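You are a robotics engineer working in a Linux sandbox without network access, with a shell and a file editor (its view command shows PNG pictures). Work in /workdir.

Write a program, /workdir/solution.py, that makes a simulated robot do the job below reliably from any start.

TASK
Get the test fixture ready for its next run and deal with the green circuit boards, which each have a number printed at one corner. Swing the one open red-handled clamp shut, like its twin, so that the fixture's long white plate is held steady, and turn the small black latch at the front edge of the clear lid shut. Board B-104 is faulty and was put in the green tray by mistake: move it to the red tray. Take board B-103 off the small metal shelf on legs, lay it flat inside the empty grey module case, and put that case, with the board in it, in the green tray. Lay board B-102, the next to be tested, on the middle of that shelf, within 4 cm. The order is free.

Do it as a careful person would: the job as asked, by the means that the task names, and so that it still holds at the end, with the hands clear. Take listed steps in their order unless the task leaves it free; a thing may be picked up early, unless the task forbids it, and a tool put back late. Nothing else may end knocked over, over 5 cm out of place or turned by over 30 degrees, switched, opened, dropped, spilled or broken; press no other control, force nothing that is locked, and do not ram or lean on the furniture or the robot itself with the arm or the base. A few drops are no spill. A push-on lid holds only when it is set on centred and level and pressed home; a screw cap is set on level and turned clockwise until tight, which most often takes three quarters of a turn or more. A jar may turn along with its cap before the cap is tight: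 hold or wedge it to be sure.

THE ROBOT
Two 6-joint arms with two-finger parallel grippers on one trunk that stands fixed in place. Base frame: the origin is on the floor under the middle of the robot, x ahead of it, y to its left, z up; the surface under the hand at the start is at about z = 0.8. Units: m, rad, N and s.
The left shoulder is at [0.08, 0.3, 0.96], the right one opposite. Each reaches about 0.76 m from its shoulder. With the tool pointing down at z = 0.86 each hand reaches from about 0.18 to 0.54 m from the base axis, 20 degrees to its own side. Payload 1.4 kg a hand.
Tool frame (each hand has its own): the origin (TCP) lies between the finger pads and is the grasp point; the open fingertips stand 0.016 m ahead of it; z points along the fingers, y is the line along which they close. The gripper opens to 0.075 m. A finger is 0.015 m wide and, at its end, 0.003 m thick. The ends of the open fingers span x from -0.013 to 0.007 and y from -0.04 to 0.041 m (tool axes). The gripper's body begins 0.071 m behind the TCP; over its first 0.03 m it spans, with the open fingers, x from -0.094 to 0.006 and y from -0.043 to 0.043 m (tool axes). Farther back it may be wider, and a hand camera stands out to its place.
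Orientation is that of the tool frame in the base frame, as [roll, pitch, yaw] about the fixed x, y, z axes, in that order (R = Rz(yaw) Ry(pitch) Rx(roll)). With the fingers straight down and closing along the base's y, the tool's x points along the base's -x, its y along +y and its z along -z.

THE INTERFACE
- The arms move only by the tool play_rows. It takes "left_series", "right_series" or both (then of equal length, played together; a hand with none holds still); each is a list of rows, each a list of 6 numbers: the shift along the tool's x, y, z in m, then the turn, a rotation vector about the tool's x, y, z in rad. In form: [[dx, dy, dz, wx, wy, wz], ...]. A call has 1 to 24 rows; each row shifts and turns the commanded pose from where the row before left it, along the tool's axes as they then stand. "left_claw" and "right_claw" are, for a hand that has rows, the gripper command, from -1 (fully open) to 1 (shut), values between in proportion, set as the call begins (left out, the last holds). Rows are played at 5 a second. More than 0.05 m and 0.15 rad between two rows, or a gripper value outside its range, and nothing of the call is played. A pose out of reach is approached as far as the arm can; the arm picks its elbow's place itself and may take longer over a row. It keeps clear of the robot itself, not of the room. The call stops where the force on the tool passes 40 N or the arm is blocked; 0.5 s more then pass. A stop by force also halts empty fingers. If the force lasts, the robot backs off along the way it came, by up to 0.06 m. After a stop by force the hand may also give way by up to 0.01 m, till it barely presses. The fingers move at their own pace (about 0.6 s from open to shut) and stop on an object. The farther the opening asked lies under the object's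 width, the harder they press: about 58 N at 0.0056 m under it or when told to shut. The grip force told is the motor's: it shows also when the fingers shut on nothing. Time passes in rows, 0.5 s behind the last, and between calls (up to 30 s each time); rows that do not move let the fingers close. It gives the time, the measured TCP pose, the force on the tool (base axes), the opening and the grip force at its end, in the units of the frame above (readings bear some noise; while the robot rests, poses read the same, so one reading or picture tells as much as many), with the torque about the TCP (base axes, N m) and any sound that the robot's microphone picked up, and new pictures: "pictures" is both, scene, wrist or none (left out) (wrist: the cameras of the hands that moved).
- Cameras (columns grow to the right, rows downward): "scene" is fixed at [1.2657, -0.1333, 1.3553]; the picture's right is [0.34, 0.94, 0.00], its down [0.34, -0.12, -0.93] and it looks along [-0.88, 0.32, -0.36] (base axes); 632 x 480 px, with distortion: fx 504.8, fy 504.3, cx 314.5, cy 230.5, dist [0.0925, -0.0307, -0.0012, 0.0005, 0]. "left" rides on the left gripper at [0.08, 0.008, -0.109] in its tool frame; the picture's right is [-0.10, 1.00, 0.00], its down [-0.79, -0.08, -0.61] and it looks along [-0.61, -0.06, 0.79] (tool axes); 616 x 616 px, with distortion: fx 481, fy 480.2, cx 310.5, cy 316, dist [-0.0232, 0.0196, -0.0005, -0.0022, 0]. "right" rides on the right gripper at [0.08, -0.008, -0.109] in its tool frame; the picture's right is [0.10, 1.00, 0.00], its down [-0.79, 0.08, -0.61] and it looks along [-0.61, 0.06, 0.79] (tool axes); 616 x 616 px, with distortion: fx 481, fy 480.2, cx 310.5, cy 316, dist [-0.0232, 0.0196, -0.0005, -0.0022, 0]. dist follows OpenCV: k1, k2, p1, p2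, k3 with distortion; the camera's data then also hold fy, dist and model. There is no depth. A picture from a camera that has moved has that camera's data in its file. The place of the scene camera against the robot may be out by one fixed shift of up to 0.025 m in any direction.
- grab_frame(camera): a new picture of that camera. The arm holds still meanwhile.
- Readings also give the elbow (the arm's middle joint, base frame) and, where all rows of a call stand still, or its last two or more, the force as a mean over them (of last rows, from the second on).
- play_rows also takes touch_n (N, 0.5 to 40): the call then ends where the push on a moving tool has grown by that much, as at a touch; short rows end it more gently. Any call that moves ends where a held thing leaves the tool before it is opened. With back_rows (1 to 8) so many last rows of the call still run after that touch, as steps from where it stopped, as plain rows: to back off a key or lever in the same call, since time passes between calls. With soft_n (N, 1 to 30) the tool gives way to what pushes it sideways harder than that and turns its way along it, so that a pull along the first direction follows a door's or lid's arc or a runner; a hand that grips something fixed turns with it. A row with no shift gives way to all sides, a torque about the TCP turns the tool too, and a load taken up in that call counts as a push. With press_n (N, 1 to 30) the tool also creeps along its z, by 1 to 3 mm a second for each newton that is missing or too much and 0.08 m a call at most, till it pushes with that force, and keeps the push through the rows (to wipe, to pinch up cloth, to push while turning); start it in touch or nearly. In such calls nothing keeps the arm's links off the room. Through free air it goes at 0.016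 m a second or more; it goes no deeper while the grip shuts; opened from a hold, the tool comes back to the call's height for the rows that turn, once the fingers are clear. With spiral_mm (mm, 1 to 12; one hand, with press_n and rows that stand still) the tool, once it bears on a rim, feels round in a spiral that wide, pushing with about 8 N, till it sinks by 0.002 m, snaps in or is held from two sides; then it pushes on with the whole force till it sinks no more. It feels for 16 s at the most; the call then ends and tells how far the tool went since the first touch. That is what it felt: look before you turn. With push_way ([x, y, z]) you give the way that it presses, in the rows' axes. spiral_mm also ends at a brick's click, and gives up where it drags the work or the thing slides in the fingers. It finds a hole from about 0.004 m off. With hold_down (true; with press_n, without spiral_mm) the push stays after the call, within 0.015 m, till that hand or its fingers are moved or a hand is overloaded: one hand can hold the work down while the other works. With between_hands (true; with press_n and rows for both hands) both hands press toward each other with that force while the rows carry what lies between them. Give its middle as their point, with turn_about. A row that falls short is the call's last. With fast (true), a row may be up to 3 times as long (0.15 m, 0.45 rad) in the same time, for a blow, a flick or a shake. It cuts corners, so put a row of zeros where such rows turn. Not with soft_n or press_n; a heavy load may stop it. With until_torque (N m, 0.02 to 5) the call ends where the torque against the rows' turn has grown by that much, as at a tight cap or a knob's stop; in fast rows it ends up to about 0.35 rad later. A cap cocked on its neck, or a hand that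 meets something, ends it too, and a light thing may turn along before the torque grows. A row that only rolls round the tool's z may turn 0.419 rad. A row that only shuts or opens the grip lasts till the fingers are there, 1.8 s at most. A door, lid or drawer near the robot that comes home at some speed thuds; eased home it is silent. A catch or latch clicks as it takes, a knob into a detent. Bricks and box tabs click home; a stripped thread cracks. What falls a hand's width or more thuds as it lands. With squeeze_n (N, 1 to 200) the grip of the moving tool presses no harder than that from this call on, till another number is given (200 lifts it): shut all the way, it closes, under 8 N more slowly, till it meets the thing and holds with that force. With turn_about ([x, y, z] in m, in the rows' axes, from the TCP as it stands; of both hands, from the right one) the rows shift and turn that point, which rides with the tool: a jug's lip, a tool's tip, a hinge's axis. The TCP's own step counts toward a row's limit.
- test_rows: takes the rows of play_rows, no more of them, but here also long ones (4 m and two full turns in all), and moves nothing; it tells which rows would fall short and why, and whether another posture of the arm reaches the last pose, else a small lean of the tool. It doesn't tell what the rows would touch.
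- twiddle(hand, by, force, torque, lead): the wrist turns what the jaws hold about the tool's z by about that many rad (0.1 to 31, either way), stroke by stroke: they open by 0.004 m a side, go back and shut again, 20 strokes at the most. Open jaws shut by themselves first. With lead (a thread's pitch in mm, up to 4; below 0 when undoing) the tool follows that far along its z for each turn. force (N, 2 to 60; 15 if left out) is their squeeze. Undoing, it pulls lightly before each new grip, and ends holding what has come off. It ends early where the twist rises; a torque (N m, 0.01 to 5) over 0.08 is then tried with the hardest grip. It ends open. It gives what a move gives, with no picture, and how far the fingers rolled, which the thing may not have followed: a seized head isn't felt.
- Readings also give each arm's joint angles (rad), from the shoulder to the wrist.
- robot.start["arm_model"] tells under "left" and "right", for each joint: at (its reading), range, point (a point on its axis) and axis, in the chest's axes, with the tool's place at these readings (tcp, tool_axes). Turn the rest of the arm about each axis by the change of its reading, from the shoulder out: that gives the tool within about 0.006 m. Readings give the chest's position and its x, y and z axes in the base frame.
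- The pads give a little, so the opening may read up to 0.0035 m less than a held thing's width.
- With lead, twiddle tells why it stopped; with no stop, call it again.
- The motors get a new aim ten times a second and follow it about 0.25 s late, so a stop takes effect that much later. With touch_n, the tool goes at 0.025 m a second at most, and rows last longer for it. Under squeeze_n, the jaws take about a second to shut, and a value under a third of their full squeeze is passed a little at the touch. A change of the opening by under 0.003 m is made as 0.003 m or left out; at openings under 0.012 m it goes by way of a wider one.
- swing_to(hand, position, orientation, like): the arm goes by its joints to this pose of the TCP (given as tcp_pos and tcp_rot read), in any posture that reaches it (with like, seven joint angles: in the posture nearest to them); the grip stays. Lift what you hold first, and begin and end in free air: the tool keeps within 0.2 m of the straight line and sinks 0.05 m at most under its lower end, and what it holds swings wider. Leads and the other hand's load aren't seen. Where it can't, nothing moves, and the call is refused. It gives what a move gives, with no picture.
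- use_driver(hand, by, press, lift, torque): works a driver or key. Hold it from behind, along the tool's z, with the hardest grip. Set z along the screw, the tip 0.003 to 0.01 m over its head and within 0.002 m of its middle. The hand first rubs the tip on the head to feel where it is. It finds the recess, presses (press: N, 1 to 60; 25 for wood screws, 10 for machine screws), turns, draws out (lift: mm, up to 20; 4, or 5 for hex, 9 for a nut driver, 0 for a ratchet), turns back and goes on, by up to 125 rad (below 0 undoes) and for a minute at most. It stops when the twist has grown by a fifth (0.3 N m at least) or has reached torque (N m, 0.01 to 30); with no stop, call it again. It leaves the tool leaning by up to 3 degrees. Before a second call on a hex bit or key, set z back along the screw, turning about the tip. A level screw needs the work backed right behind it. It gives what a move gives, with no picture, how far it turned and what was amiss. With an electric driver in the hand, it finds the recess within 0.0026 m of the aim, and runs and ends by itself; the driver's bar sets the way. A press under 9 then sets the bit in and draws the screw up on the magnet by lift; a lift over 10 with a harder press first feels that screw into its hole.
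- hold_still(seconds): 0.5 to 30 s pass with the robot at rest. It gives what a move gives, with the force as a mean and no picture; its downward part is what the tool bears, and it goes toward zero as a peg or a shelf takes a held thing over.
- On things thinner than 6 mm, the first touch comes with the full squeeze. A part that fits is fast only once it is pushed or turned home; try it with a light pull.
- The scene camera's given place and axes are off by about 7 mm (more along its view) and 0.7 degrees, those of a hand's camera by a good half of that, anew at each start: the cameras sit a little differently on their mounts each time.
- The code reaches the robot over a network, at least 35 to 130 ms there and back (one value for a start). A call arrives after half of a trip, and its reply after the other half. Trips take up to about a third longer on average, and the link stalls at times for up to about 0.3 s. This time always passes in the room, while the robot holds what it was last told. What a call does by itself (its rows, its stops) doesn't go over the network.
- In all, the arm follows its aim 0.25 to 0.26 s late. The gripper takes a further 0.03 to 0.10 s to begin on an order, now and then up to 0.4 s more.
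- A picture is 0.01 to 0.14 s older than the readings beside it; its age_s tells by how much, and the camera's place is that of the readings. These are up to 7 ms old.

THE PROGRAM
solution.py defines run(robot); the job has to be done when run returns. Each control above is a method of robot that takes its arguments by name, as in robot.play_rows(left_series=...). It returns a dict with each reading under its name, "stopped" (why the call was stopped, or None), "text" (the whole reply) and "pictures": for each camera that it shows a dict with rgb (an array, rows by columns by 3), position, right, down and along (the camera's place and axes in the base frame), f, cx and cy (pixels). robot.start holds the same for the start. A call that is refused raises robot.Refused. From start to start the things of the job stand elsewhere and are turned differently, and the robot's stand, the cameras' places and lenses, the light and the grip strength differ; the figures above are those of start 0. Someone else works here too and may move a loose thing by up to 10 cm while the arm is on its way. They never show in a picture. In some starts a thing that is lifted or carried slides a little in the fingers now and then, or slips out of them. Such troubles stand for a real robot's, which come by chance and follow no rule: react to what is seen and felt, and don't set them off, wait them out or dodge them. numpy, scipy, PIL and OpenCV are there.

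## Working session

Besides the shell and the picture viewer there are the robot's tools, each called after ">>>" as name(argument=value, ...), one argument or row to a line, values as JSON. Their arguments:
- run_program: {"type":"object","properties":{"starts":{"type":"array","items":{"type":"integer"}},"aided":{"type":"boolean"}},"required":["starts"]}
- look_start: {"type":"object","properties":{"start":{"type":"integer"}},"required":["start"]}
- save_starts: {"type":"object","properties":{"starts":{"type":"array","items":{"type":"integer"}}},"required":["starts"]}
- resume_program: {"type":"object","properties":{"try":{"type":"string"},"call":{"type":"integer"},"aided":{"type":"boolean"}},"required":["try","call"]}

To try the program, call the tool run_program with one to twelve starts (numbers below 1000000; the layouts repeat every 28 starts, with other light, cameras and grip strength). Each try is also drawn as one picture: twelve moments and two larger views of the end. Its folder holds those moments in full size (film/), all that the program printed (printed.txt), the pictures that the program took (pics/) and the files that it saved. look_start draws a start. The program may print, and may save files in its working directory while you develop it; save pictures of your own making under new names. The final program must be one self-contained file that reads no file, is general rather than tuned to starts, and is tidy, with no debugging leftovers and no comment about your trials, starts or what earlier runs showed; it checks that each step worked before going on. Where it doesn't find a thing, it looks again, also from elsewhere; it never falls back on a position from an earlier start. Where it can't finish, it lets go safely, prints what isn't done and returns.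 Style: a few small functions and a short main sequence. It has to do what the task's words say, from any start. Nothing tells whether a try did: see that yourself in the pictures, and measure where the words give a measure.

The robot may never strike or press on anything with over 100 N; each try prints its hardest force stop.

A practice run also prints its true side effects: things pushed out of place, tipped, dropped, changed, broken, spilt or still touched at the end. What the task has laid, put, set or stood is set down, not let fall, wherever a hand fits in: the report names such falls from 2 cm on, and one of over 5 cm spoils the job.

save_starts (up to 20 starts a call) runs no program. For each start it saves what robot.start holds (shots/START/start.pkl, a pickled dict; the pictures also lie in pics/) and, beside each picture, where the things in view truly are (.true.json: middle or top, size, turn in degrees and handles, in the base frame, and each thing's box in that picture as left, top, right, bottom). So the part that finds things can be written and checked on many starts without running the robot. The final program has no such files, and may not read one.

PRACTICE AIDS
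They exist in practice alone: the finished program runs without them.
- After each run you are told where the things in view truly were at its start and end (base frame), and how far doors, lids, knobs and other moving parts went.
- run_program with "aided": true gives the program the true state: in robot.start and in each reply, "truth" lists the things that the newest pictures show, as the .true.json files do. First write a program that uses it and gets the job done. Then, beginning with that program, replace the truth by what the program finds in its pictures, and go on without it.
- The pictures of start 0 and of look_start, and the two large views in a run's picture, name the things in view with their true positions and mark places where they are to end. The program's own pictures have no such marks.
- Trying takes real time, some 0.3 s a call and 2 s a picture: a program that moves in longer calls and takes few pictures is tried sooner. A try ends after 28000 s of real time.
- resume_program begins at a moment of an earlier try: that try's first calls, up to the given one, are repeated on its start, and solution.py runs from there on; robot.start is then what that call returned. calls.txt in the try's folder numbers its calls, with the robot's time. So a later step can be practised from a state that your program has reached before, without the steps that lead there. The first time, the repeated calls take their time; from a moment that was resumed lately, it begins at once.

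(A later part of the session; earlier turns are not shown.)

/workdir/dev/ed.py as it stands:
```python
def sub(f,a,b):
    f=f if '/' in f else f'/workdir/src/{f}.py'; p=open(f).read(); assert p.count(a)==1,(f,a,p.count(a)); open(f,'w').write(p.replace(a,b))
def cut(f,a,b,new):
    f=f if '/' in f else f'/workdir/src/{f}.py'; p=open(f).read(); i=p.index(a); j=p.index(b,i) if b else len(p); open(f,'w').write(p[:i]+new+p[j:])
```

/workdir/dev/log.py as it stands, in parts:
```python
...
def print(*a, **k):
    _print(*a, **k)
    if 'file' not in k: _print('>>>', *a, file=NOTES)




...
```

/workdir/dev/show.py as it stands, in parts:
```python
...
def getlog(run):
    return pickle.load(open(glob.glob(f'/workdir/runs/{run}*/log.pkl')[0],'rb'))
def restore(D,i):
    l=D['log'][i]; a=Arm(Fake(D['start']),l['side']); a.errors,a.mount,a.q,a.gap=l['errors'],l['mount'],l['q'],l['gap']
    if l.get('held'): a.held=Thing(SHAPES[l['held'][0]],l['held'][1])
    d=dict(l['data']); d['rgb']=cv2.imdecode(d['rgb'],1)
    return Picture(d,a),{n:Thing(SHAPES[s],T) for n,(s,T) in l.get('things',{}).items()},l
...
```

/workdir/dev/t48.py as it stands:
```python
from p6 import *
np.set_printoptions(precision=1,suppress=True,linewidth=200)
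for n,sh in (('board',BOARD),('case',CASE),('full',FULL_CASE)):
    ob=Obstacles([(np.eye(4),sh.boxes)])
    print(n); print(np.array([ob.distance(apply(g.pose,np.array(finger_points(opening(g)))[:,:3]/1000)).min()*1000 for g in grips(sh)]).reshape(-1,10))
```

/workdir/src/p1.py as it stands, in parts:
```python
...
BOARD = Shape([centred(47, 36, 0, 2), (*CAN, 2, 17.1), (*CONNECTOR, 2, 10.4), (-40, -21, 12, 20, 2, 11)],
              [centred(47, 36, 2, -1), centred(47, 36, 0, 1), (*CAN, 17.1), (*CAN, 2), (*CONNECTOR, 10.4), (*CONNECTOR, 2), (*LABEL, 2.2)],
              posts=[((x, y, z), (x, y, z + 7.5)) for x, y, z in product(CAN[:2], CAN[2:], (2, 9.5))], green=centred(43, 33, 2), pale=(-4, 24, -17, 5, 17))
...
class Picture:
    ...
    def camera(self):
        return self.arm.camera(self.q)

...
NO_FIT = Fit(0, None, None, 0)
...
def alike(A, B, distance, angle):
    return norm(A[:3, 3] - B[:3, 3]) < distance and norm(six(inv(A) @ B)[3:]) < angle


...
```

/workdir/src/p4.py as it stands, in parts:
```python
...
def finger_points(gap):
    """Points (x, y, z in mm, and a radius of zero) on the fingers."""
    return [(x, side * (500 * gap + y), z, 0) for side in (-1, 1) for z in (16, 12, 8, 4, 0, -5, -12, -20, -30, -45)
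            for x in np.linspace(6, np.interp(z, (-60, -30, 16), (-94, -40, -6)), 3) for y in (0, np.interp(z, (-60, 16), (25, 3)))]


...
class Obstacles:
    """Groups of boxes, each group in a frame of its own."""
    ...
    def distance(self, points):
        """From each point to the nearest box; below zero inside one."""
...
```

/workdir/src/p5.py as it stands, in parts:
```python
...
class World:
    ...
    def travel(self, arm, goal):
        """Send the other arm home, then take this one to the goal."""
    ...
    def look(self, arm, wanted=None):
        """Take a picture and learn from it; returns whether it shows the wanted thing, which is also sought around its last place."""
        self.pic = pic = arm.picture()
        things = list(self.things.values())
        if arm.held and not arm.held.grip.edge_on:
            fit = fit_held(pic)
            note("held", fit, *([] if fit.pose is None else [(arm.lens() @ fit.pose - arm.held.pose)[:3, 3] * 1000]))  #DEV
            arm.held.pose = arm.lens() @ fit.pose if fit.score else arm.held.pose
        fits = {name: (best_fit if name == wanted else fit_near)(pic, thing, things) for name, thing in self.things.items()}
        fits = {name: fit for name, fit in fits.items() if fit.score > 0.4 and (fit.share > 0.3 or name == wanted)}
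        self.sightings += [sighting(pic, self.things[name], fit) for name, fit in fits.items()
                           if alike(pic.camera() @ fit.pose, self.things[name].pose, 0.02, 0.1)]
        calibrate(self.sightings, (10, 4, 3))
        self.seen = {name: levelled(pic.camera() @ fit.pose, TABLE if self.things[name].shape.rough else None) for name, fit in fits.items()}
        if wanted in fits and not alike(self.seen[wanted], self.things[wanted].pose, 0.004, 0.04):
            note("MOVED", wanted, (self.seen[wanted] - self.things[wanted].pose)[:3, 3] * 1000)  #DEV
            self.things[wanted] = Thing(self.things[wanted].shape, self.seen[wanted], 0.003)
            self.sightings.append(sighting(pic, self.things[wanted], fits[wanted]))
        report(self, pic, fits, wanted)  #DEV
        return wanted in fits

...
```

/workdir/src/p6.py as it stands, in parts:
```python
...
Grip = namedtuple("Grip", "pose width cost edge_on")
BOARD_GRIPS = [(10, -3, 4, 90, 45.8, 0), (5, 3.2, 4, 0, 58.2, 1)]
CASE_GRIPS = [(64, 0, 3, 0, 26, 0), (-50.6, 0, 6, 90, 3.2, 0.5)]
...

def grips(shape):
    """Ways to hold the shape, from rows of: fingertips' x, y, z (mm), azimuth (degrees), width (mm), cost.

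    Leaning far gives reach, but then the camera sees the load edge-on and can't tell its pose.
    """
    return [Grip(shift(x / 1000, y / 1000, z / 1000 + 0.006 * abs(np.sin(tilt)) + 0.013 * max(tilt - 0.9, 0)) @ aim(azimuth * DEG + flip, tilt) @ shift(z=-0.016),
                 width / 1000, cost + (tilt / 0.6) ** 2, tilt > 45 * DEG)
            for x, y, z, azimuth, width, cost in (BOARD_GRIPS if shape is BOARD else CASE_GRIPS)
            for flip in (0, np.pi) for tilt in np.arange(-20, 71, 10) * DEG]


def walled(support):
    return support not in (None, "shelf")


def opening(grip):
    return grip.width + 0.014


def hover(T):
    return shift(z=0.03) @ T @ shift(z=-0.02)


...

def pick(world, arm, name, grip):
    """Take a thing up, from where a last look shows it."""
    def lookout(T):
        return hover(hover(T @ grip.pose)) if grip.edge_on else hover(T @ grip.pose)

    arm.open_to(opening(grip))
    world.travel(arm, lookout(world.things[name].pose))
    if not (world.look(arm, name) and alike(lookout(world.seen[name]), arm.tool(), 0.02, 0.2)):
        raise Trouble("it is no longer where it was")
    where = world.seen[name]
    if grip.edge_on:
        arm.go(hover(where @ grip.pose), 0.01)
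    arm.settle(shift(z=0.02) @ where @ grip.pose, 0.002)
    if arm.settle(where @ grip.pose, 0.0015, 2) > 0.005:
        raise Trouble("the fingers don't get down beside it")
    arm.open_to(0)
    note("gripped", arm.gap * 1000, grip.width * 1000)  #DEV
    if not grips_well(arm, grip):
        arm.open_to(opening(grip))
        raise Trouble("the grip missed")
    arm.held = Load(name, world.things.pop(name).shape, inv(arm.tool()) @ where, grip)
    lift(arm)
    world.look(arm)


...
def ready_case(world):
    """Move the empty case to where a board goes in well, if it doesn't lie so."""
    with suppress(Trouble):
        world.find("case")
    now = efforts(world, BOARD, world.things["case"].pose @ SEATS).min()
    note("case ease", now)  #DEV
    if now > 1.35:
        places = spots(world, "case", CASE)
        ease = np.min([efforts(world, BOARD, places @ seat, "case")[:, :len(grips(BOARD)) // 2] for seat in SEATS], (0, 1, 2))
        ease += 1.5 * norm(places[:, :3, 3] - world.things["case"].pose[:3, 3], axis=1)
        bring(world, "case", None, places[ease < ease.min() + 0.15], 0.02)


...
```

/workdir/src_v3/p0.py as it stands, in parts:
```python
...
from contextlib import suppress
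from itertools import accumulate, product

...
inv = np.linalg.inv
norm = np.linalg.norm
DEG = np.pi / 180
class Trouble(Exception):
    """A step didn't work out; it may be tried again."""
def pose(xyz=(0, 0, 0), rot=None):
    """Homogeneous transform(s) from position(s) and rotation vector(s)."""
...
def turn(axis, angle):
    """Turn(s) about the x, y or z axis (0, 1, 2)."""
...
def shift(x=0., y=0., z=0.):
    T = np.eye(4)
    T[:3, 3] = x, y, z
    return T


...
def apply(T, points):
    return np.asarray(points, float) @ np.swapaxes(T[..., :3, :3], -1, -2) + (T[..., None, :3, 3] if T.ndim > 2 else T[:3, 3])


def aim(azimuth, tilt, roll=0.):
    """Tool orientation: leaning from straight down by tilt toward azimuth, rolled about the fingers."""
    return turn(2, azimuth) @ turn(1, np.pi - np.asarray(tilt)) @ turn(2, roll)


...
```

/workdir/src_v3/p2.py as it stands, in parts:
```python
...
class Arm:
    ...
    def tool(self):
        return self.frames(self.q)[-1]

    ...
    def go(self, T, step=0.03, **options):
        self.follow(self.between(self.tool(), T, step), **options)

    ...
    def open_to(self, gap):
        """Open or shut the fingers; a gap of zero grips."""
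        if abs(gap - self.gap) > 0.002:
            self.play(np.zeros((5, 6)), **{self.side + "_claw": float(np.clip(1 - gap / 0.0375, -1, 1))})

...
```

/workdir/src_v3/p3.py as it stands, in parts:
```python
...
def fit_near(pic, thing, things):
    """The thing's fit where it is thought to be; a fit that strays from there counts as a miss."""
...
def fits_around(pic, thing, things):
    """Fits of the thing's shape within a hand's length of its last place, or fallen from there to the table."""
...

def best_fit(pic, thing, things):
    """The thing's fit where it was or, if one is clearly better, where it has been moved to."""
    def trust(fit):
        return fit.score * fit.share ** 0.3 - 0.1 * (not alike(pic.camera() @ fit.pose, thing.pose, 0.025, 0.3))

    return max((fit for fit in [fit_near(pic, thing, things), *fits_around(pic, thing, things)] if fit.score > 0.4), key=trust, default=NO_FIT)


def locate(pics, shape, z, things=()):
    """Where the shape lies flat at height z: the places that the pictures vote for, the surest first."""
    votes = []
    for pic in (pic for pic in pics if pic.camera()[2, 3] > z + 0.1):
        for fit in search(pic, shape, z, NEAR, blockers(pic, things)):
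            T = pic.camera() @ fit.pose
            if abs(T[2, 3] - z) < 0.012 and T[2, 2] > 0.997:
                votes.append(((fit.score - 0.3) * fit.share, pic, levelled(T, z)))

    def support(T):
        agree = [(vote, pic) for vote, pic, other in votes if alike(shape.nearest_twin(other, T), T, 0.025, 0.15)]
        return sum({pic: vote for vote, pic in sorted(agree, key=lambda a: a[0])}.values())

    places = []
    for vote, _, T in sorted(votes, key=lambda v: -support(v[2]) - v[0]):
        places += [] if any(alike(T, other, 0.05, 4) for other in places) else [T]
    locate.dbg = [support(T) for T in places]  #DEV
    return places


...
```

```bash
cd /workdir && sed -i '1i from u import *' dev/t48.py && ./py dev/t48.py
```

```text
board
[[1.1 1.9 2.  2.  2.  2.  2.  2.  3.9 6.2]
 [2.  2.  2.  2.  2.  2.  2.  2.  1.8 2.1]
 [2.  2.  2.  2.  2.  2.  2.  2.  3.9 6.2]
 [2.  2.  2.  2.  2.  2.  2.  2.  3.9 6.2]]
case
[[ 6.2  5.9  5.8  3.8  2.1  0.6 -0.5 -1.2 -1.6 -1.5]
 [-1.1 -1.3 -0.1  1.5  4.   6.   7.   7.   7.   7. ]
 [ 4.2  4.2  4.2  4.2  4.2  4.2  4.2  4.2  6.1  7. ]
 [ 4.2  4.2  4.2  4.2  4.2  4.2  4.2  4.2  6.1  7. ]]
full
[[ 6.2  5.9  5.8  3.8  2.1  0.6 -0.5 -1.2 -1.6 -1.5]
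 [-1.1 -1.3 -0.1  1.5  4.   6.   7.   7.   7.   7. ]
 [ 1.4  1.5  2.5  2.5  2.5  1.6  1.4  0.5 -0.1 -0.1]
 [ 1.4  1.5  2.5  2.5  2.5  1.6  1.4  0.5 -0.1 -0.1]]
```

```bash
cd /workdir && PYTHONPATH=dev python3 - <<'EOF'
from ed import *
cut('p6','def grips(shape)','def walled','''@cache
def grips(shape):
    """Ways to hold the shape, from rows of: fingertips' x, y, z (mm), azimuth (degrees), width (mm), cost.

    Leaning far gives reach, but then the camera sees the load edge-on and can't tell its pose.
    """
    def clear(grip):
        fingers = apply(grip.pose, np.array(finger_points(opening(grip)))[:, :3] / 1000)
        return Obstacles([(np.eye(4), shape.boxes)]).distance(fingers).min() > 0.0017

    return list(filter(clear, [
        Grip(shift(x / 1000, y / 1000, z / 1000 + 0.006 * abs(np.sin(tilt)) + 0.013 * max(tilt - 0.9, 0)) @ aim(azimuth * DEG + flip, tilt) @ shift(z=-0.016),
             width / 1000, cost + (tilt / 0.6) ** 2, tilt > 45 * DEG)
        for x, y, z, azimuth, width, cost in (BOARD_GRIPS if shape is BOARD else CASE_GRIPS)
        for flip in (0, np.pi) for tilt in np.arange(-20, 71, 10) * DEG]))


''')
sub('p6','[:, :len(grips(BOARD)) // 2] for seat','[:, [grip.width < 0.05 for grip in grips(BOARD)]] for seat')
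sub('p0','from itertools','from functools import cache\nfrom itertools')
EOF
timeout 570 python3 dev/mock.py 1 0 | cut -c1-130
```

```text
0 OK 232 18s 104:l46/10 103:l58/40R 103:l46/10 ase:l3/10 102:l58/40 ease 0.7 All done.
1 FAIL [1 0 0 0 1 1] 201 51s 104:l58/40 103:l58/50R 103:l58/50R 103:l58/50R 103:l58/50R 103:l58/50R 103:l58/50R 103:l58/50R 103:l5
2 OK 232 17s 104:r46/20 103:r58/50R 103:r46/20 ase:r26/20 102:r46/40 ease 0.8 All done.
3 OK 251 16s 104:r46/10 103:r58/40R 103:r46/30 ase:r3/10 102:r58/40 ease 0.7 All done.
4 OK 225 20s 104:l46/10 103:l46/40 ase:l3/10 102:l46/0R 102:l46/40 ease 0.7 All done.
5 OK 231 19s 104:l46/30 103:l46/50R 103:l46/20 ase:r3/20 102:l46/40 ease 0.8 All done.
6 OK 235 20s 104:l46/30 103:l58/40R 103:l46/20 ase:r3/20 102:l46/40 ease 0.8 All done.
7 OK 263 22s 104:r46/30 103:l58/50R 103:r46/10 ase:r3/10 102:r46/10R 102:l46/50 ease 0.8 All done.
8 OK 265 19s 104:l58/40 103:l46/70R 103:l46/50R 103:l46/40 ase:r26/20 102:l46/50 ease 1.1 All done.
9 OK 231 20s 104:l46/20 103:l46/50R 103:l46/10 ase:l3/10 102:l58/40 ease 0.8 All done.
10 OK 265 19s 104:l58/40 103:l46/60R 103:l46/50R 103:l46/30 ase:r26/20 102:l46/50 ease 0.8 All done.
11 OK 262 22s 104:r46/20 103:l46/50R 103:r46/0 ase:r3/0 102:r46/10R 102:l46/50 ease 0.8 All done.
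12 OK 208 17s 104:r46/40 103:l46/40 ase:r26/20 102:l58/50 ease 0.7 All done.
13 OK 231 17s 104:r46/20 103:r46/60R 103:r46/40 ase:r26/20 102:r46/40 ease 1.2 All done.
14 OK 225 20s 104:l46/30 103:l46/50R 103:l46/40 ase:l26/20 102:l58/40 ease 1.0 All done.
15 OK 200 17s 104:l46/10 103:l46/40 ase:l3/10 102:l58/40 ease 0.7 All done.
16 OK 233 19s 104:l46/10 103:l58/40R 103:l46/10 ase:l3/10 102:l58/40 ease 0.8 All done.
17 OK 235 19s 104:r46/10 103:l46/50R 103:r46/10 ase:r3/10 102:r46/50 ease 0.8 All done.
18 OK 240 15s 104:l58/40 103:l46/50R 103:r46/20 ase:r3/20 102:l46/50 ease 0.9 All done.
19 OK 265 18s 104:r46/40 103:l58/50R 103:r46/20 ase:r3/20 102:l46/10R 102:l46/50 ease 1.0 All done.
20 OK 207 14s 104:r46/20 103:r46/40 ase:r3/0 102:r58/40 ease 0.7 All done.
21 OK 256 20s 104:l46/10 103:l58/40R 103:l46/10 ase:l3/10 102:l46/0R 102:l46/40 ease 0.7 All done.
22 OK 233 18s 104:l46/10 103:l58/40R 103:l46/20 ase:l3/10 102:l46/40 ease 0.8 All done.
23 OK 233 17s 104:r46/10 103:r58/40R 103:r46/20 ase:r3/10 102:r58/40 ease 0.7 All done.
24 OK 237 19s 104:r46/20 103:l58/50R 103:l46/30 ase:r26/10 102:r46/50 ease 0.8 All done.
25 OK 257 22s 104:r46/30 103:l46/60R 103:l46/60R 103:l46/60R 103:r46/60R 103:r46/40 ase:r26/10 102:l46/50 ease 0.7 B-103: it is no
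26 OK 236 16s 104:r46/40 103:l46/50R 103:r46/20 ase:r3/20 102:l46/50 ease 0.9 All done.
27 OK 207 13s 104:l46/10 103:l46/40 ase:l3/10 102:l58/40 ease 0.7 All done.
```

```bash
cd /workdir && cat > dev/t49.py <<'EOF'
"""near-fit scores at the true place and at wrong places, shelf pictures"""
from show import *
from p6 import *
from multiprocessing import Pool
cv2.setNumThreads(1)
np.set_printoptions(precision=2,suppress=True,linewidth=200)
def truths(l):
    tr=l['truth']; tr=tr['things'] if isinstance(tr,dict) else tr
    return [pose(t['centre'][:2]+[t['centre'][2]-.009],[0,0,t['yaw']*DEG]) for t in tr if t['name']=='circuit board' and 'yaw' in t and not t['tilt']]
def sc(pic,th,things):
    f=fit_near(pic,th,things)
    if not f.score: return 0,0,f
    a,b=pic.dbg; L=norm(b-a,axis=1); w=pic.dbgw; chance=(w.mean()-f.score)/(1-f.score)
    return f.score,(np.average(w,weights=L)-chance)/(1-chance),f
def job(run):
    D=getlog(run); out=[]; rng=np.random.default_rng(0)
    for i,l in enumerate(D['log']):
        w=l.get('wanted')
        if not w or w[0]!='B' or w not in l['things'] or l['things'][w][1][2,3]<.9: continue
        pic,things,l=restore(D,i); th=things[w]; c=truths(l); T=list(things.values())
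        if not c or min(norm((P-th.pose)[:2,3]) for P in c)>.02: continue
        cam=inv(th.pose)@pic.camera(); elev=np.arcsin(cam[2,3]/norm(cam[:3,3]))/DEG
        if norm(cam[:3,3])>.2: continue
        s=sc(pic,th,T); out.append((1,elev,*s[:2])); P=th.pose
        for k in range(5):
            a=rng.uniform(0,6.3); th.pose=shift(*rng.uniform(.02,.07)*np.array([np.cos(a),np.sin(a)]))@P@turn(2,rng.normal(0,.1))
            out.append((0,elev,*sc(pic,th,T)[:2]))
    return out
if __name__=='__main__':
    runs=[r.split('/')[-1] for r in sorted(glob.glob('/workdir/runs/01[57]_*'))]
    R=np.array(sum(Pool(2).map(job,runs,1),[]))
    for lo,hi in ((0,18),(18,90)):
        m=(R[:,1]>lo)&(R[:,1]<hi)
        for c in (2,3): print(lo,hi,'plain' if c==2 else 'by length','pos',(m&(R[:,0]==1)).sum(),np.percentile(R[m&(R[:,0]==1),c],[0,10,25,50]),'neg',np.percentile(R[m&(R[:,0]==0),c],[50,90,97,100]))
EOF
./py dev/t49.py
```

```text
0 18 plain pos 28 [0.29 0.35 0.38 0.45] neg [0.16 0.24 0.27 0.51]
0 18 by length pos 28 [0.26 0.34 0.39 0.44] neg [0.17 0.26 0.3  0.53]
18 90 plain pos 35 [0.23 0.47 0.52 0.58] neg [0.14 0.25 0.35 0.39]
18 90 by length pos 35 [0.21 0.44 0.48 0.53] neg [0.15 0.26 0.33 0.36]
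```

```bash
cd /workdir && for s in 0.28 0.36; do sed -i "s|scale = max(1, [0-9.]* / T\[2, 3\])|scale = max(1, $s / T[2, 3])|" src/p1.py; echo $s; ./py dev/t49.py | grep plain; timeout 200 ./py dev/t46.py a; done; sed -i "s|scale = max(1, [0-9.]* / T\[2, 3\])|scale = max(1, 0.2 / T[2, 3])|" src/p1.py
```

```text
0.28
0 18 plain pos 28 [0.   0.41 0.44 0.47] neg [0.17 0.25 0.29 0.42]
18 90 plain pos 35 [0.   0.54 0.59 0.62] neg [0.14 0.25 0.32 0.41]
shelf <22  n= 78 found 0.87 score [37.2 52.4] share 0.42 err [3.  5.6 7. ] z [-2.6  0.1  0.9]
shelf <35  n=164 found 0.98 score [50.3 58.8] share 0.49 err [3.6 5.8 6.7] z [-2.  -0.6  0.4]
shelf hi   n= 12 found 1.00 score [60.2 66.3] share 0.50 err [2.6 3.5 3.6] z [-1.4 -0.5  0.4]
table <22  n=  4 found 1.00 score [63.8 71.7] share 0.47 err [1.7 1.9 1.9] z [-0.4 -0.   0.2]
table <35  n= 56 found 1.00 score [65.1 70.8] share 0.47 err [1.3 2.8 3. ] z [-0.6  0.1  1.1]
table hi   n=122 found 0.99 score [63.  70.1] share 0.53 err [1.5 3.  6.2] z [-1.   0.1  1.6]
0.36
0 18 plain pos 28 [0.   0.36 0.41 0.51] neg [0.17 0.26 0.31 0.48]
18 90 plain pos 35 [0.   0.56 0.62 0.65] neg [0.14 0.26 0.35 0.42]
shelf <22  n= 78 found 0.83 score [37.1 54.3] share 0.42 err [3.1 5.4 6.7] z [-2.7  0.1  0.8]
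shelf <35  n=164 found 0.98 score [53.6 61.3] share 0.49 err [3.5 5.5 6.5] z [-1.8 -0.6  0.4]
shelf hi   n= 12 found 1.00 score [64.5 69.7] share 0.50 err [2.6 3.5 3.5] z [-1.3 -0.5  0.5]
table <22  n=  4 found 1.00 score [68.4 72.6] share 0.47 err [1.8 1.9 1.9] z [-0.2  0.   0.2]
table <35  n= 56 found 1.00 score [64.3 73.4] share 0.47 err [1.4 2.8 3.1] z [-0.6  0.1  1.1]
table hi   n=122 found 0.99 score [66.2 71.3] share 0.53 err [1.5 3.  6.2] z [-1.   0.1  1.4]
```

```bash
cd /workdir && sed -i "s|scale = max(1, 0.2 / T\[2, 3\])|scale = max(1, 0.28 / T[2, 3])|" src/p1.py && PYTHONPATH=dev python3 - <<'EOF'
from ed import *
cut('p6','def pick(world','    where = world.seen','''def pick(world, arm, name, grip):
    """Take a thing up, from where a last look shows it."""
    arm.open_to(opening(grip))
    world.travel(arm, hover(world.things[name].pose @ grip.pose))
    if not (world.look(arm, name) and alike(hover(world.seen[name] @ grip.pose), arm.tool(), 0.02, 0.2)):
        raise Trouble("it is no longer where it was")
''')
sub('p6','''    if grip.edge_on:
        arm.go(hover(where @ grip.pose), 0.01)
''','')
cut('p3','def best_fit','def locate','''def best_fit(pic, thing, things):
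    """The thing's fit where it was or, if one is clearly better, where it has been moved to."""
    def doubt(fit):
        return 0.1 * (not alike(pic.camera() @ fit.pose, thing.pose, 0.025, 0.3))

    fits = [fit for fit in [fit_near(pic, thing, things), *fits_around(pic, thing, things)] if fit.score and fit.score - doubt(fit) > 0.33]
    return max(fits, key=lambda fit: fit.score * fit.share ** 0.3 - doubt(fit), default=NO_FIT)


''')
sub('p5','if fit.score > 0.4 and (fit.share > 0.3 or name == wanted)}','if fit.score > 0.4 and fit.share > 0.3 or fit.score and name == wanted}')
EOF
timeout 300 ./py dev/t42.py; python3 build.py log
```

```text
big board    n= 33 found 1.00 t 0.32 err med 0.3 >2mm 0.00 bad: []
big case     n=  8 found 1.00 t 0.29 err med 1.2 >2mm 0.38 bad: ['74#52:0.57:3', '74#53:0.58:3', '74#54:0.55:2']
small board  n= 33 found 1.00 t 0.33 err med 0.3 >2mm 0.00 bad: []
small case   n=  8 found 1.00 t 0.30 err med 1.1 >2mm 0.38 bad: ['74#52:0.57:3', '74#53:0.58:3', '74#54:0.55:3']
still board  n= 33 found 1.00 t 0.34 err med 0.3 >2mm 0.03 bad: ['70#32:0.68:3']
still case   n=  8 found 1.00 t 0.31 err med 0.5 >2mm 0.25 bad: ['74#52:0.57:3', '74#54:0.55:2']
1366 lines
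```

>>> run_program(
  starts=[61,70,74,75,82,53],
  aided=true,
)

```text
start 61: the program ran to its end; ended at 453 s after 259 calls; force stops 0; side effects: none; picture: runs/018_start61/film.png
truly, at the start (base frame, m): console-side clamp lever middle [0.78, 0.291, 0.932], turned to 58.0 degrees (shut 0.0, open 58.0); lid latch middle [0.677, -0.166, 0.936], turned to 90.0 degrees (shut 0.0, open 90.0); circuit board middle [0.4, -0.13, 0.813], turned 90.0 degrees; red tray top [0.341, 0.348, 0.803], turned 26.0 degrees; circuit board middle [0.602, 0.096, 0.97], turned 43.0 degrees; grey module case middle [0.417, 0.06, 0.807], turned -113.0 degrees; green tray top [0.4, -0.13, 0.803], turned 90.0 degrees; circuit board middle [0.253, 0.055, 0.809], turned 160.0 degrees; pick-off shelf top [0.59, 0.126, 0.961], turned 90.0 degrees; reject tray middle [0.341, 0.348, 0.811], turned 26.0 degrees; programming plug middle [0.5, 0.395, 0.847], turned 90.0 degrees; electronics module middle [0.562, 0.285, 0.81], turned 93.0 degrees; module cover middle [0.57, 0.285, 0.818], turned 93.0 degrees; flash button middle [0.502, 0.448, 0.835], slid to -0.0 (shut 0.0, open 0.004); pass tray middle [0.4, -0.13, 0.811], turned 90.0 degrees; grey case cover middle [0.55, -0.385, 0.806], turned 94.0 degrees
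truly, at the end (base frame, m): console-side clamp lever middle [0.78, 0.243, 0.955], turned to -0.0 degrees (shut 0.0, open 58.0); lid latch middle [0.677, -0.165, 0.936], turned to -0.0 degrees (shut 0.0, open 90.0); circuit board middle [0.342, 0.35, 0.813], turned 160.0 degrees; red tray top [0.341, 0.348, 0.803], turned 26.0 degrees; circuit board middle [0.395, -0.129, 0.815], turned -16.0 degrees; grey module case middle [0.404, -0.132, 0.811], turned -106.0 degrees; green tray top [0.4, -0.13, 0.803], turned 90.0 degrees; circuit board middle [0.59, 0.111, 0.97], turned -120.0 degrees; pick-off shelf top [0.59, 0.126, 0.961], turned 90.0 degrees; reject tray middle [0.341, 0.348, 0.811], turned 26.0 degrees; programming plug middle [0.5, 0.395, 0.847], turned 90.0 degrees; flash button middle [0.502, 0.448, 0.835], slid to -0.0 (shut 0.0, open 0.004); emergency stop button middle [0.51, 0.535, 0.886], slid to 0.0 (shut 0.0, open 0.008); module cover middle [0.32, 0.7, 0.818], turned 90.0 degrees; electronics module middle [0.312, 0.7, 0.81], turned 90.0 degrees; reset button middle [0.505, 0.625, 0.867], slid to -0.0 (shut 0.0, open 0.004)
truly, parts that move: console-side clamp lever turns from 0 (shut) to 58 (open) degrees: 58 at the start, -0 to 58 on the way, -0 at the end; lid latch turns from 0 (shut) to 90 (open) degrees: 90 at the start, -0 to 90 on the way, -0 at the end; flash button slides from 0 (shut) to 4 (open) mm: -0 at the start, -0 to -0 on the way, -0 at the end; emergency stop button slides from 0 (shut) to 8 (open) mm: 0 at the start, 0 to 0 on the way, 0 at the end; reset button slides from 0 (shut) to 4 (open) mm: -0 at the start, -0 to -0 on the way, -0 at the end; sprung pressure fingers slides from 0 (shut) to 3 (open) mm: 1.4 at the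 start, 1.4 to 1.4 on the way, 1.4 at the end; acrylic fixture lid turns from 0 (shut) to 72 (open) degrees: -0 at the start, -0 to -0 on the way, -0 at the end; tray-side clamp arm turns from 0 (shut) to 90 (open) degrees: 0 at the start, 0 to 0 on the way, 0 at the end
B-104: it is no longer where it was
All done.

start 70: the program ran to its end; ended at 615 s after 380 calls; force stops 0; side effects: none; picture: runs/018_start70/film.png
truly, at the start (base frame, m): console-side clamp lever middle [0.78, 0.291, 0.932], turned to 58.0 degrees (shut 0.0, open 58.0); lid latch middle [0.677, -0.166, 0.936], turned to 90.0 degrees (shut 0.0, open 90.0); circuit board middle [0.4, -0.13, 0.813], turned 90.0 degrees; red tray top [0.364, 0.286, 0.803], turned 64.0 degrees; circuit board middle [0.618, 0.103, 0.97], turned 94.0 degrees; grey module case middle [0.442, 0.111, 0.807], turned 109.0 degrees; green tray top [0.4, -0.13, 0.803], turned 90.0 degrees; circuit board middle [0.239, 0.064, 0.809], turned 115.0 degrees; pick-off shelf top [0.59, 0.126, 0.961], turned 90.0 degrees; reject tray middle [0.364, 0.286, 0.811], turned 64.0 degrees; programming plug middle [0.5, 0.395, 0.847], turned 90.0 degrees; electronics module middle [0.562, 0.285, 0.81], turned 93.0 degrees; module cover middle [0.57, 0.285, 0.818], turned 93.0 degrees; pass tray middle [0.4, -0.13, 0.811], turned 90.0 degrees; flash button middle [0.502, 0.448, 0.835], slid to -0.0 (shut 0.0, open 0.004); grey case cover middle [0.55, -0.385, 0.806], turned 94.0 degrees
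truly, at the end (base frame, m): console-side clamp lever middle [0.78, 0.243, 0.955], turned to -0.0 degrees (shut 0.0, open 58.0); lid latch middle [0.677, -0.165, 0.936], turned to -0.0 degrees (shut 0.0, open 90.0); circuit board middle [0.365, 0.287, 0.813], turned 154.0 degrees; circuit board middle [0.406, -0.133, 0.815], turned -30.0 degrees; grey module case middle [0.4, -0.13, 0.811], turned 60.0 degrees; green tray top [0.4, -0.13, 0.803], turned 90.0 degrees; circuit board middle [0.588, 0.114, 0.97], turned 75.0 degrees; pick-off shelf top [0.59, 0.126, 0.961], turned 90.0 degrees; reject tray middle [0.364, 0.286, 0.811], turned 64.0 degrees; programming plug middle [0.5, 0.395, 0.847], turned 90.0 degrees; flash button middle [0.502, 0.448, 0.835], slid to -0.0 (shut 0.0, open 0.004); emergency stop button middle [0.51, 0.535, 0.886], slid to 0.0 (shut 0.0, open 0.008); module cover middle [0.32, 0.7, 0.818], turned 90.0 degrees; electronics module middle [0.312, 0.7, 0.81], turned 90.0 degrees; reset button middle [0.505, 0.625, 0.867], slid to -0.0 (shut 0.0, open 0.004); grey case cover middle [0.55, -0.385, 0.806], turned 94.0 degrees
truly, parts that move: console-side clamp lever turns from 0 (shut) to 58 (open) degrees: 58 at the start, -0 to 58 on the way, -0 at the end; lid latch turns from 0 (shut) to 90 (open) degrees: 90 at the start, -0 to 90 on the way, -0 at the end; flash button slides from 0 (shut) to 4 (open) mm: -0 at the start, -0 to -0 on the way, -0 at the end; emergency stop button slides from 0 (shut) to 8 (open) mm: 0 at the start, 0 to 0 on the way, 0 at the end; reset button slides from 0 (shut) to 4 (open) mm: -0 at the start, -0 to -0 on the way, -0 at the end; sprung pressure fingers slides from 0 (shut) to 3 (open) mm: 1.4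 at the start, 1.4 to 1.4 on the way, 1.4 at the end; acrylic fixture lid turns from 0 (shut) to 72 (open) degrees: -0 at the start, -0 to -0 on the way, -0 at the end; console-side clamp arm turns from 0 (shut) to 90 (open) degrees: 88 at the start, 0 to 88 on the way, 0 at the end
B-104: it is no longer where it was
B-103: the goal is out of reach with this grip
B-102: the fingers don't get down beside it
B-102: the fingers don't get down beside it
B-102: the fingers don't get down beside it
B-102: the fingers don't get down beside it
B-102: the fingers don't get down beside it
All done.

start 74: the program ran to its end; ended at 518 s after 292 calls; force stops 0; side effects: none; picture: runs/018_start74/film.png
truly, at the start (base frame, m): console-side clamp lever middle [0.83, 0.241, 0.932], turned to 58.0 degrees (shut 0.0, open 58.0); lid latch middle [0.727, -0.216, 0.936], turned to 90.0 degrees (shut 0.0, open 90.0); circuit board middle [0.45, -0.18, 0.813], turned 90.0 degrees; red tray top [0.37, 0.294, 0.803], turned 139.0 degrees; circuit board middle [0.634, 0.064, 0.97], turned 51.0 degrees; grey module case middle [0.471, 0.033, 0.807], turned -140.0 degrees; green tray top [0.45, -0.18, 0.803], turned 90.0 degrees; circuit board middle [0.316, 0.025, 0.809], turned 70.0 degrees; pick-off shelf top [0.64, 0.076, 0.961], turned 90.0 degrees; reject tray middle [0.37, 0.294, 0.811], turned 139.0 degrees; pass tray middle [0.45, -0.18, 0.811], turned 90.0 degrees; programming plug middle [0.55, 0.345, 0.847], turned 90.0 degrees; flash button middle [0.552, 0.398, 0.835], slid to -0.0 (shut 0.0, open 0.004); electronics module middle [0.612, 0.235, 0.81], turned 93.0 degrees; module cover middle [0.62, 0.235, 0.818], turned 93.0 degrees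; emergency stop button middle [0.56, 0.485, 0.886], slid to 0.0 (shut 0.0, open 0.008)
truly, at the end (base frame, m): console-side clamp lever middle [0.83, 0.193, 0.955], turned to -0.0 degrees (shut 0.0, open 58.0); lid latch middle [0.727, -0.215, 0.936], turned to -0.0 degrees (shut 0.0, open 90.0); circuit board middle [0.448, -0.176, 0.815], turned 150.0 degrees; grey module case middle [0.453, -0.181, 0.811], turned -120.0 degrees; green tray top [0.45, -0.18, 0.803], turned 90.0 degrees; circuit board middle [0.641, 0.063, 0.97], turned 75.0 degrees; pick-off shelf top [0.64, 0.076, 0.961], turned 90.0 degrees; reject tray middle [0.37, 0.294, 0.811], turned 139.0 degrees; module cover middle [0.37, 0.65, 0.818], turned 90.0 degrees; electronics module middle [0.362, 0.65, 0.81], turned 90.0 degrees; emergency stop button middle [0.56, 0.485, 0.886], slid to 0.0 (shut 0.0, open 0.008); programming plug middle [0.55, 0.345, 0.847], turned 90.0 degrees; flash button middle [0.552, 0.398, 0.835], slid to -0.0 (shut 0.0, open 0.004); reset button middle [0.555, 0.575, 0.867], slid to -0.0 (shut 0.0, open 0.004); pass tray middle [0.45, -0.18, 0.811], turned 90.0 degrees; start button middle [0.555, 0.615, 0.867], slid to -0.0 (shut 0.0, open 0.004)
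truly, parts that move: console-side clamp lever turns from 0 (shut) to 58 (open) degrees: 58 at the start, -0 to 58 on the way, -0 at the end; lid latch turns from 0 (shut) to 90 (open) degrees: 90 at the start, -0 to 90 on the way, -0 at the end; flash button slides from 0 (shut) to 4 (open) mm: -0 at the start, -0 to -0 on the way, -0 at the end; emergency stop button slides from 0 (shut) to 8 (open) mm: 0 at the start, 0 to 0 on the way, 0 at the end; reset button slides from 0 (shut) to 4 (open) mm: -0 at the start, -0 to -0 on the way, -0 at the end; sprung pressure fingers slides from 0 (shut) to 3 (open) mm: 1.4 at the start, 1.4 to 1.4 on the way, 1.4 at the end; acrylic fixture lid turns from 0 (shut) to 72 (open) degrees: -0 at the start, -0 to -0 on the way, -0 at the end; console-side clamp arm turns from 0 (shut) to 90 (open) degrees: 88 at the start, 0 to 88 on the way, 0 at the end
case: stopped in row 8 (right hand): the held thing left the tool; the commanded pose is now the measured one
B-102: stopped in row 6 (left hand): the held thing left the tool; the commanded pose is now the measured one
All done.

start 75: the program ran to its end; ended at 494 s after 288 calls; force stops 0; side effects: none; picture: runs/018_start75/film.png
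truly, at the start (base frame, m): console-side clamp lever middle [0.83, 0.241, 0.932], turned to 58.0 degrees (shut 0.0, open 58.0); lid latch middle [0.727, -0.216, 0.936], turned to 90.0 degrees (shut 0.0, open 90.0); circuit board middle [0.45, -0.18, 0.813], turned 90.0 degrees; red tray top [0.398, 0.229, 0.803], turned 153.0 degrees; circuit board middle [0.656, 0.091, 0.97], turned 167.0 degrees; grey module case middle [0.479, 0.028, 0.807], turned -128.0 degrees; green tray top [0.45, -0.18, 0.803], turned 90.0 degrees; circuit board middle [0.3, 0.057, 0.809], turned 93.0 degrees; pick-off shelf top [0.64, 0.076, 0.961], turned 90.0 degrees; reject tray middle [0.398, 0.229, 0.811], turned 153.0 degrees; pass tray middle [0.45, -0.18, 0.811], turned 90.0 degrees; programming plug middle [0.55, 0.345, 0.847], turned 90.0 degrees; electronics module middle [0.612, 0.235, 0.81], turned 93.0 degrees; module cover middle [0.62, 0.235, 0.818], turned 93.0 degrees; emergency stop button middle [0.56, 0.485, 0.886], slid to 0.0 (shut 0.0, open 0.008); programming lead middle [0.672, 0.273, 0.813]
truly, at the end (base frame, m): console-side clamp lever middle [0.83, 0.193, 0.955], turned to -0.0 degrees (shut 0.0, open 58.0); lid latch middle [0.727, -0.215, 0.936], turned to -0.0 degrees (shut 0.0, open 90.0); circuit board middle [0.401, 0.235, 0.813], turned 152.0 degrees; red tray top [0.398, 0.229, 0.803], turned 152.0 degrees; circuit board middle [0.445, -0.175, 0.815], turned 150.0 degrees; grey module case middle [0.454, -0.181, 0.811], turned -120.0 degrees; green tray top [0.45, -0.18, 0.803], turned 90.0 degrees; circuit board middle [0.64, 0.065, 0.97], turned 76.0 degrees; pick-off shelf top [0.64, 0.076, 0.961], turned 90.0 degrees; reject tray middle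 [0.398, 0.229, 0.811], turned 152.0 degrees; module cover middle [0.37, 0.65, 0.818], turned 90.0 degrees; electronics module middle [0.362, 0.65, 0.81], turned 90.0 degrees; emergency stop button middle [0.56, 0.485, 0.886], slid to 0.0 (shut 0.0, open 0.008); programming plug middle [0.55, 0.345, 0.847], turned 90.0 degrees; flash button middle [0.552, 0.398, 0.835], slid to -0.0 (shut 0.0, open 0.004); pass tray middle [0.45, -0.18, 0.811], turned 90.0 degrees
truly, parts that move: console-side clamp lever turns from 0 (shut) to 58 (open) degrees: 58 at the start, -0 to 58 on the way, -0 at the end; lid latch turns from 0 (shut) to 90 (open) degrees: 90 at the start, -0 to 90 on the way, -0 at the end; emergency stop button slides from 0 (shut) to 8 (open) mm: 0 at the start, 0 to 0 on the way, 0 at the end; reset button slides from 0 (shut) to 4 (open) mm: -0 at the start, -0 to -0 on the way, -0 at the end; flash button slides from 0 (shut) to 4 (open) mm: -0 at the start, -0 to -0 on the way, -0 at the end; start button slides from 0 (shut) to 4 (open) mm: -0 at the start, -0 to -0 on the way, -0 at the end; console-side clamp arm turns from 0 (shut) to 90 (open) degrees: 88 at the start, 0 to 88 on the way, 0 at the end; sprung pressure fingers slides from 0 (shut) to 3 (open) mm: 1.4 at the start, 1.4 to 1.4 on the way, 1.4 at the end
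All done.

start 82: the program ran to its end; ended at 441 s after 257 calls; force stops 0; side effects: none; picture: runs/018_start82/film.png
truly, at the start (base frame, m): console-side clamp lever middle [0.83, 0.241, 0.932], turned to 58.0 degrees (shut 0.0, open 58.0); lid latch middle [0.727, -0.216, 0.936], turned to 90.0 degrees (shut 0.0, open 90.0); circuit board middle [0.45, -0.18, 0.813], turned 90.0 degrees; red tray top [0.369, 0.224, 0.803], turned 168.0 degrees; circuit board middle [0.607, 0.035, 0.97], turned 92.0 degrees; grey module case middle [0.469, 0.026, 0.807], turned -153.0 degrees; green tray top [0.45, -0.18, 0.803], turned 90.0 degrees; circuit board middle [0.318, -0.034, 0.809], turned 153.0 degrees; pick-off shelf top [0.64, 0.076, 0.961], turned 90.0 degrees; reject tray middle [0.369, 0.224, 0.811], turned 168.0 degrees; pass tray middle [0.45, -0.18, 0.811], turned 90.0 degrees; programming plug middle [0.55, 0.345, 0.847], turned 90.0 degrees; electronics module middle [0.612, 0.235, 0.81], turned 93.0 degrees; module cover middle [0.62, 0.235, 0.818], turned 93.0 degrees; emergency stop button middle [0.56, 0.485, 0.886], slid to 0.0 (shut 0.0, open 0.008); grey case cover middle [0.6, -0.435, 0.806], turned 94.0 degrees
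truly, at the end (base frame, m): console-side clamp lever middle [0.83, 0.193, 0.955], turned to -0.0 degrees (shut 0.0, open 58.0); lid latch middle [0.727, -0.215, 0.936], turned to -0.0 degrees (shut 0.0, open 90.0); circuit board middle [0.366, 0.232, 0.813], turned 153.0 degrees; red tray top [0.369, 0.224, 0.803], turned 168.0 degrees; circuit board middle [0.447, -0.175, 0.815], turned 150.0 degrees; grey module case middle [0.454, -0.181, 0.811], turned -120.0 degrees; green tray top [0.45, -0.18, 0.803], turned 90.0 degrees; circuit board middle [0.64, 0.064, 0.97], turned -120.0 degrees; pick-off shelf top [0.64, 0.076, 0.961], turned 90.0 degrees; reject tray middle [0.369, 0.224, 0.811], turned 168.0 degrees; module cover middle [0.37, 0.65, 0.818], turned 90.0 degrees; electronics module middle [0.362, 0.65, 0.81], turned 90.0 degrees; emergency stop button middle [0.56, 0.485, 0.886], slid to 0.0 (shut 0.0, open 0.008); programming plug middle [0.55, 0.345, 0.847], turned 90.0 degrees; flash button middle [0.552, 0.398, 0.835], slid to -0.0 (shut 0.0, open 0.004); pass tray middle [0.45, -0.18, 0.811], turned 90.0 degrees
truly, parts that move: console-side clamp lever turns from 0 (shut) to 58 (open) degrees: 58 at the start, -0 to 58 on the way, -0 at the end; lid latch turns from 0 (shut) to 90 (open) degrees: 90 at the start, -0 to 90 on the way, -0 at the end; emergency stop button slides from 0 (shut) to 8 (open) mm: 0 at the start, 0 to 0 on the way, 0 at the end; reset button slides from 0 (shut) to 4 (open) mm: -0 at the start, -0 to -0 on the way, -0 at the end; flash button slides from 0 (shut) to 4 (open) mm: -0 at the start, -0 to -0 on the way, -0 at the end; console-side clamp arm turns from 0 (shut) to 90 (open) degrees: 88 at the start,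 0 to 88 on the way, 0 at the end; sprung pressure fingers slides from 0 (shut) to 3 (open) mm: 1.4 at the start, 1.4 to 1.4 on the way, 1.4 at the end; acrylic fixture lid turns from 0 (shut) to 72 (open) degrees: -0 at the start, -0 to -0 on the way, -0 at the end
All done.

start 53: the program ran to its end; ended at 554 s after 332 calls; force stops 0; side effects: none; picture: runs/018_start53/film.png
truly, at the start (base frame, m): console-side clamp lever middle [0.78, 0.191, 0.932], turned to 58.0 degrees (shut 0.0, open 58.0); lid latch middle [0.677, -0.266, 0.936], turned to 90.0 degrees (shut 0.0, open 90.0); circuit board middle [0.4, -0.23, 0.813], turned 90.0 degrees; red tray top [0.342, 0.192, 0.803], turned -84.0 degrees; circuit board middle [0.61, 0.033, 0.97], turned -79.0 degrees; grey module case middle [0.399, -0.035, 0.807], turned 4.0 degrees; green tray top [0.4, -0.23, 0.803], turned 90.0 degrees; circuit board middle [0.255, -0.041, 0.809], turned 131.0 degrees; pick-off shelf top [0.59, 0.026, 0.961], turned 90.0 degrees; pass tray middle [0.4, -0.23, 0.811], turned 90.0 degrees; programming plug middle [0.5, 0.295, 0.847], turned 90.0 degrees; flash button middle [0.502, 0.348, 0.835], slid to -0.0 (shut 0.0, open 0.004); reject tray middle [0.342, 0.192, 0.811], turned -84.0 degrees; emergency stop button middle [0.51, 0.435, 0.886], slid to 0.0 (shut 0.0, open 0.008); electronics module middle [0.562, 0.185, 0.81], turned 93.0 degrees; module cover middle [0.57, 0.185, 0.818], turned 93.0 degrees
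truly, at the end (base frame, m): console-side clamp lever middle [0.78, 0.143, 0.955], turned to -0.0 degrees (shut 0.0, open 58.0); lid latch middle [0.677, -0.265, 0.936], turned to -0.0 degrees (shut 0.0, open 90.0); circuit board middle [0.342, 0.194, 0.813], turned 157.0 degrees; red tray top [0.342, 0.192, 0.803], turned -84.0 degrees; circuit board middle [0.395, -0.234, 0.815], turned -150.0 degrees; grey module case middle [0.403, -0.231, 0.811], turned -60.0 degrees; green tray top [0.401, -0.232, 0.803], turned 90.0 degrees; circuit board middle [0.589, 0.015, 0.97], turned -120.0 degrees; pick-off shelf top [0.59, 0.026, 0.961], turned 90.0 degrees; emergency stop button middle [0.51, 0.435, 0.886], slid to 0.0 (shut 0.0, open 0.008); reject tray middle [0.342, 0.192, 0.811], turned -84.0 degrees; pass tray middle [0.401, -0.232, 0.811], turned 90.0 degrees; flash button middle [0.502, 0.348, 0.835], slid to -0.0 (shut 0.0, open 0.004); programming plug middle [0.5, 0.295, 0.847], turned 90.0 degrees; grey case cover middle [0.55, -0.485, 0.806], turned 94.0 degrees
truly, parts that move: console-side clamp lever turns from 0 (shut) to 58 (open) degrees: 58 at the start, -0 to 58 on the way, -0 at the end; lid latch turns from 0 (shut) to 90 (open) degrees: 90 at the start, -0 to 90 on the way, -0 at the end; flash button slides from 0 (shut) to 4 (open) mm: -0 at the start, -0 to -0 on the way, -0 at the end; emergency stop button slides from 0 (shut) to 8 (open) mm: 0 at the start, 0 to 0 on the way, 0 at the end; reset button slides from 0 (shut) to 4 (open) mm: -0 at the start, -0 to -0 on the way, -0 at the end; tester mode dial turns from 0 (shut) to 60 (open) degrees: 0 at the start, 0 to 0 on the way, 0 at the end; tester power switch turns from 0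 (shut) to 60 (open) degrees: 60 at the start, 60 to 60 on the way, 60 at the end; start button slides from 0 (shut) to 4 (open) mm: -0 at the start, -0 to -0 on the way, -0 at the end
B-103: it is no longer where it was
B-103: it is no longer where it was
B-103: it is no longer where it was
case: the green tray is no longer where it was
All done.
```

```bash
cd /workdir && g(){ grep -E "$4" runs/$1/notes.txt | sed 's/  */ /g; s/\[ /[/g' | cut -c1-150 | awk -F'[][]' -v a=$2 -v b=$3 '{n=($2+0>0 && $0 !~ /^>>>/)?$2+0:n} n>=a && n<=b'; }; g 018_start70 0 999 'PLAN|>>>'; g 018_start70 285 310 'look#|settle'; echo; g 018_start74 0 999 'PLAN|>>>|STOPPED|MOVED'
```

```text
[50] PLAN B-104 left 0.0458 30 False [1.4 1. 1. ]
>>> B-104: it is no longer where it was
[57] PLAN B-104 left 0.0458 30 False [1.1 1. 1. ]
[87] PLAN B-103 left 0.0458 50 True [1.9 5.7 inf]
[115] PLAN B-103 left 0.0458 40 False [1.4 1.7 1.7]
>>> B-103: the goal is out of reach with this grip
[142] PLAN B-103 left 0.0458 40 False [1.7 1.7 1.7]
[174] PLAN case left 0.026 20 False [0.7 0.8 0.8]
[262] PLAN B-102 left 0.0582 40 False [2.3 2. 2. ]
>>> B-102: the fingers don't get down beside it
[276] PLAN B-102 left 0.0582 40 False [2.5 2. 2. ]
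>>> B-102: the fingers don't get down beside it
[287] PLAN B-102 left 0.0582 40 False [2.6 2. 2. ]
>>> B-102: the fingers don't get down beside it
[298] PLAN B-102 left 0.0582 40 False [3.5 2. 2. ]
>>> B-102: the fingers don't get down beside it
[310] PLAN B-102 left 0.0582 40 False [3.4 2. 2. ]
>>> B-102: the fingers don't get down beside it
[320] PLAN B-102 left 0.0458 10 True [1.1 4.6 inf]
[346] PLAN B-102 left 0.0458 40 False [1.8 1.6 1.6]
>>> All done.
[285] look#83 l shelf | shelf 0.67/0.75[-3.3 1.4 0.2]0.3
[287] look#84 l B-102 | B-102 0.72/0.63[-3.8 0.6 0.9]0.5 | case 0.59/0.35[-3.2 1.6 1.2]-0.0
[289] look#85 l B-102 | green tray 0.66/0.35[0.8 -1.7 0. ]-0.1 | B-102 0.66/0.56[-3.8 1.9 0.5]0.6
[290] settle [-3. -2.2 2.7] [0.9 -0.3 -0.4]
[291] settle [-0.9 0.6 -0.7] [0.4 0.2 -0.1]
[292] settle [0.9 -0.7 16.9] [0.1 -0.1 -0.2]
[293] settle [0.9 -0.7 16.9] [0.1 -0.1 -0.2]
[296] look#86 l shelf | shelf 0.66/0.75[-3.7 0.3 -0.1]0.3
[298] look#87 l B-102 | B-102 0.70/0.63[-4.4 1.1 0.9]0.6 | case 0.60/0.34[-3.5 2.4 0.6]0.2
[300] look#88 l B-102 | green tray 0.67/0.36[1.8 -1.9 0. ]-0.3 | B-102 0.66/0.53[-3.3 1.7 1. ]0.6
[301] settle [0.4 2.5 0.1] [-0.3 -0.1 -0.7]
[302] settle [-0.9 0.4 -1.8] [-0.1 0.4 -0.1]
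[303] settle [0.8 -1.1 1.5] [-0.2 -0.2 0.1]
[304] settle [2.4 -1.4 16.2] [-0.2 -0.7 -0.1]
[305] settle [2.9 -1. 16.2] [-0.3 -0.7 -0.2]
[308] look#89 l shelf | shelf 0.68/0.75[-3.6 0.5 -0.3]0.3
[310] look#90 l B-102 | B-102 0.72/0.63[-3.9 1.3 1.3]0.5 | case 0.60/0.31[-3.2 2.3 1.2]-0.0

[50] MOVED B-104 [-5. 3.6 1.3]
[50] PLAN B-104 left 0.0582 40 False [2.5 1.8 1.8]
[83] MOVED B-103 [-7.3 -0.3 0.9]
[83] PLAN B-103 left 0.0458 50 True [2.5 4.8 inf]
[110] PLAN B-103 left 0.0458 20 False [0.9 0.9 0.9]
[138] PLAN case right 0.0032 20 False [1.4 1. 1. ]
[148] STOPPED time: 268.5
>>> case: stopped in row 8 (right hand): the held thing left the tool; the commanded pose is now the measured one
[153] PLAN case right 0.0032 20 False [1.6 1. 1. ]
[246] PLAN B-102 left 0.0582 50 False [2.3 2.5 2.5]
[257] STOPPED time: 465.2
>>> B-102: stopped in row 6 (left hand): the held thing left the tool; the commanded pose is now the measured one
[264] MOVED B-102 [-3.2 30.9 -0.2]
[264] PLAN B-102 left 0.0458 50 False [2. 2.1 2.1]
>>> All done.
```

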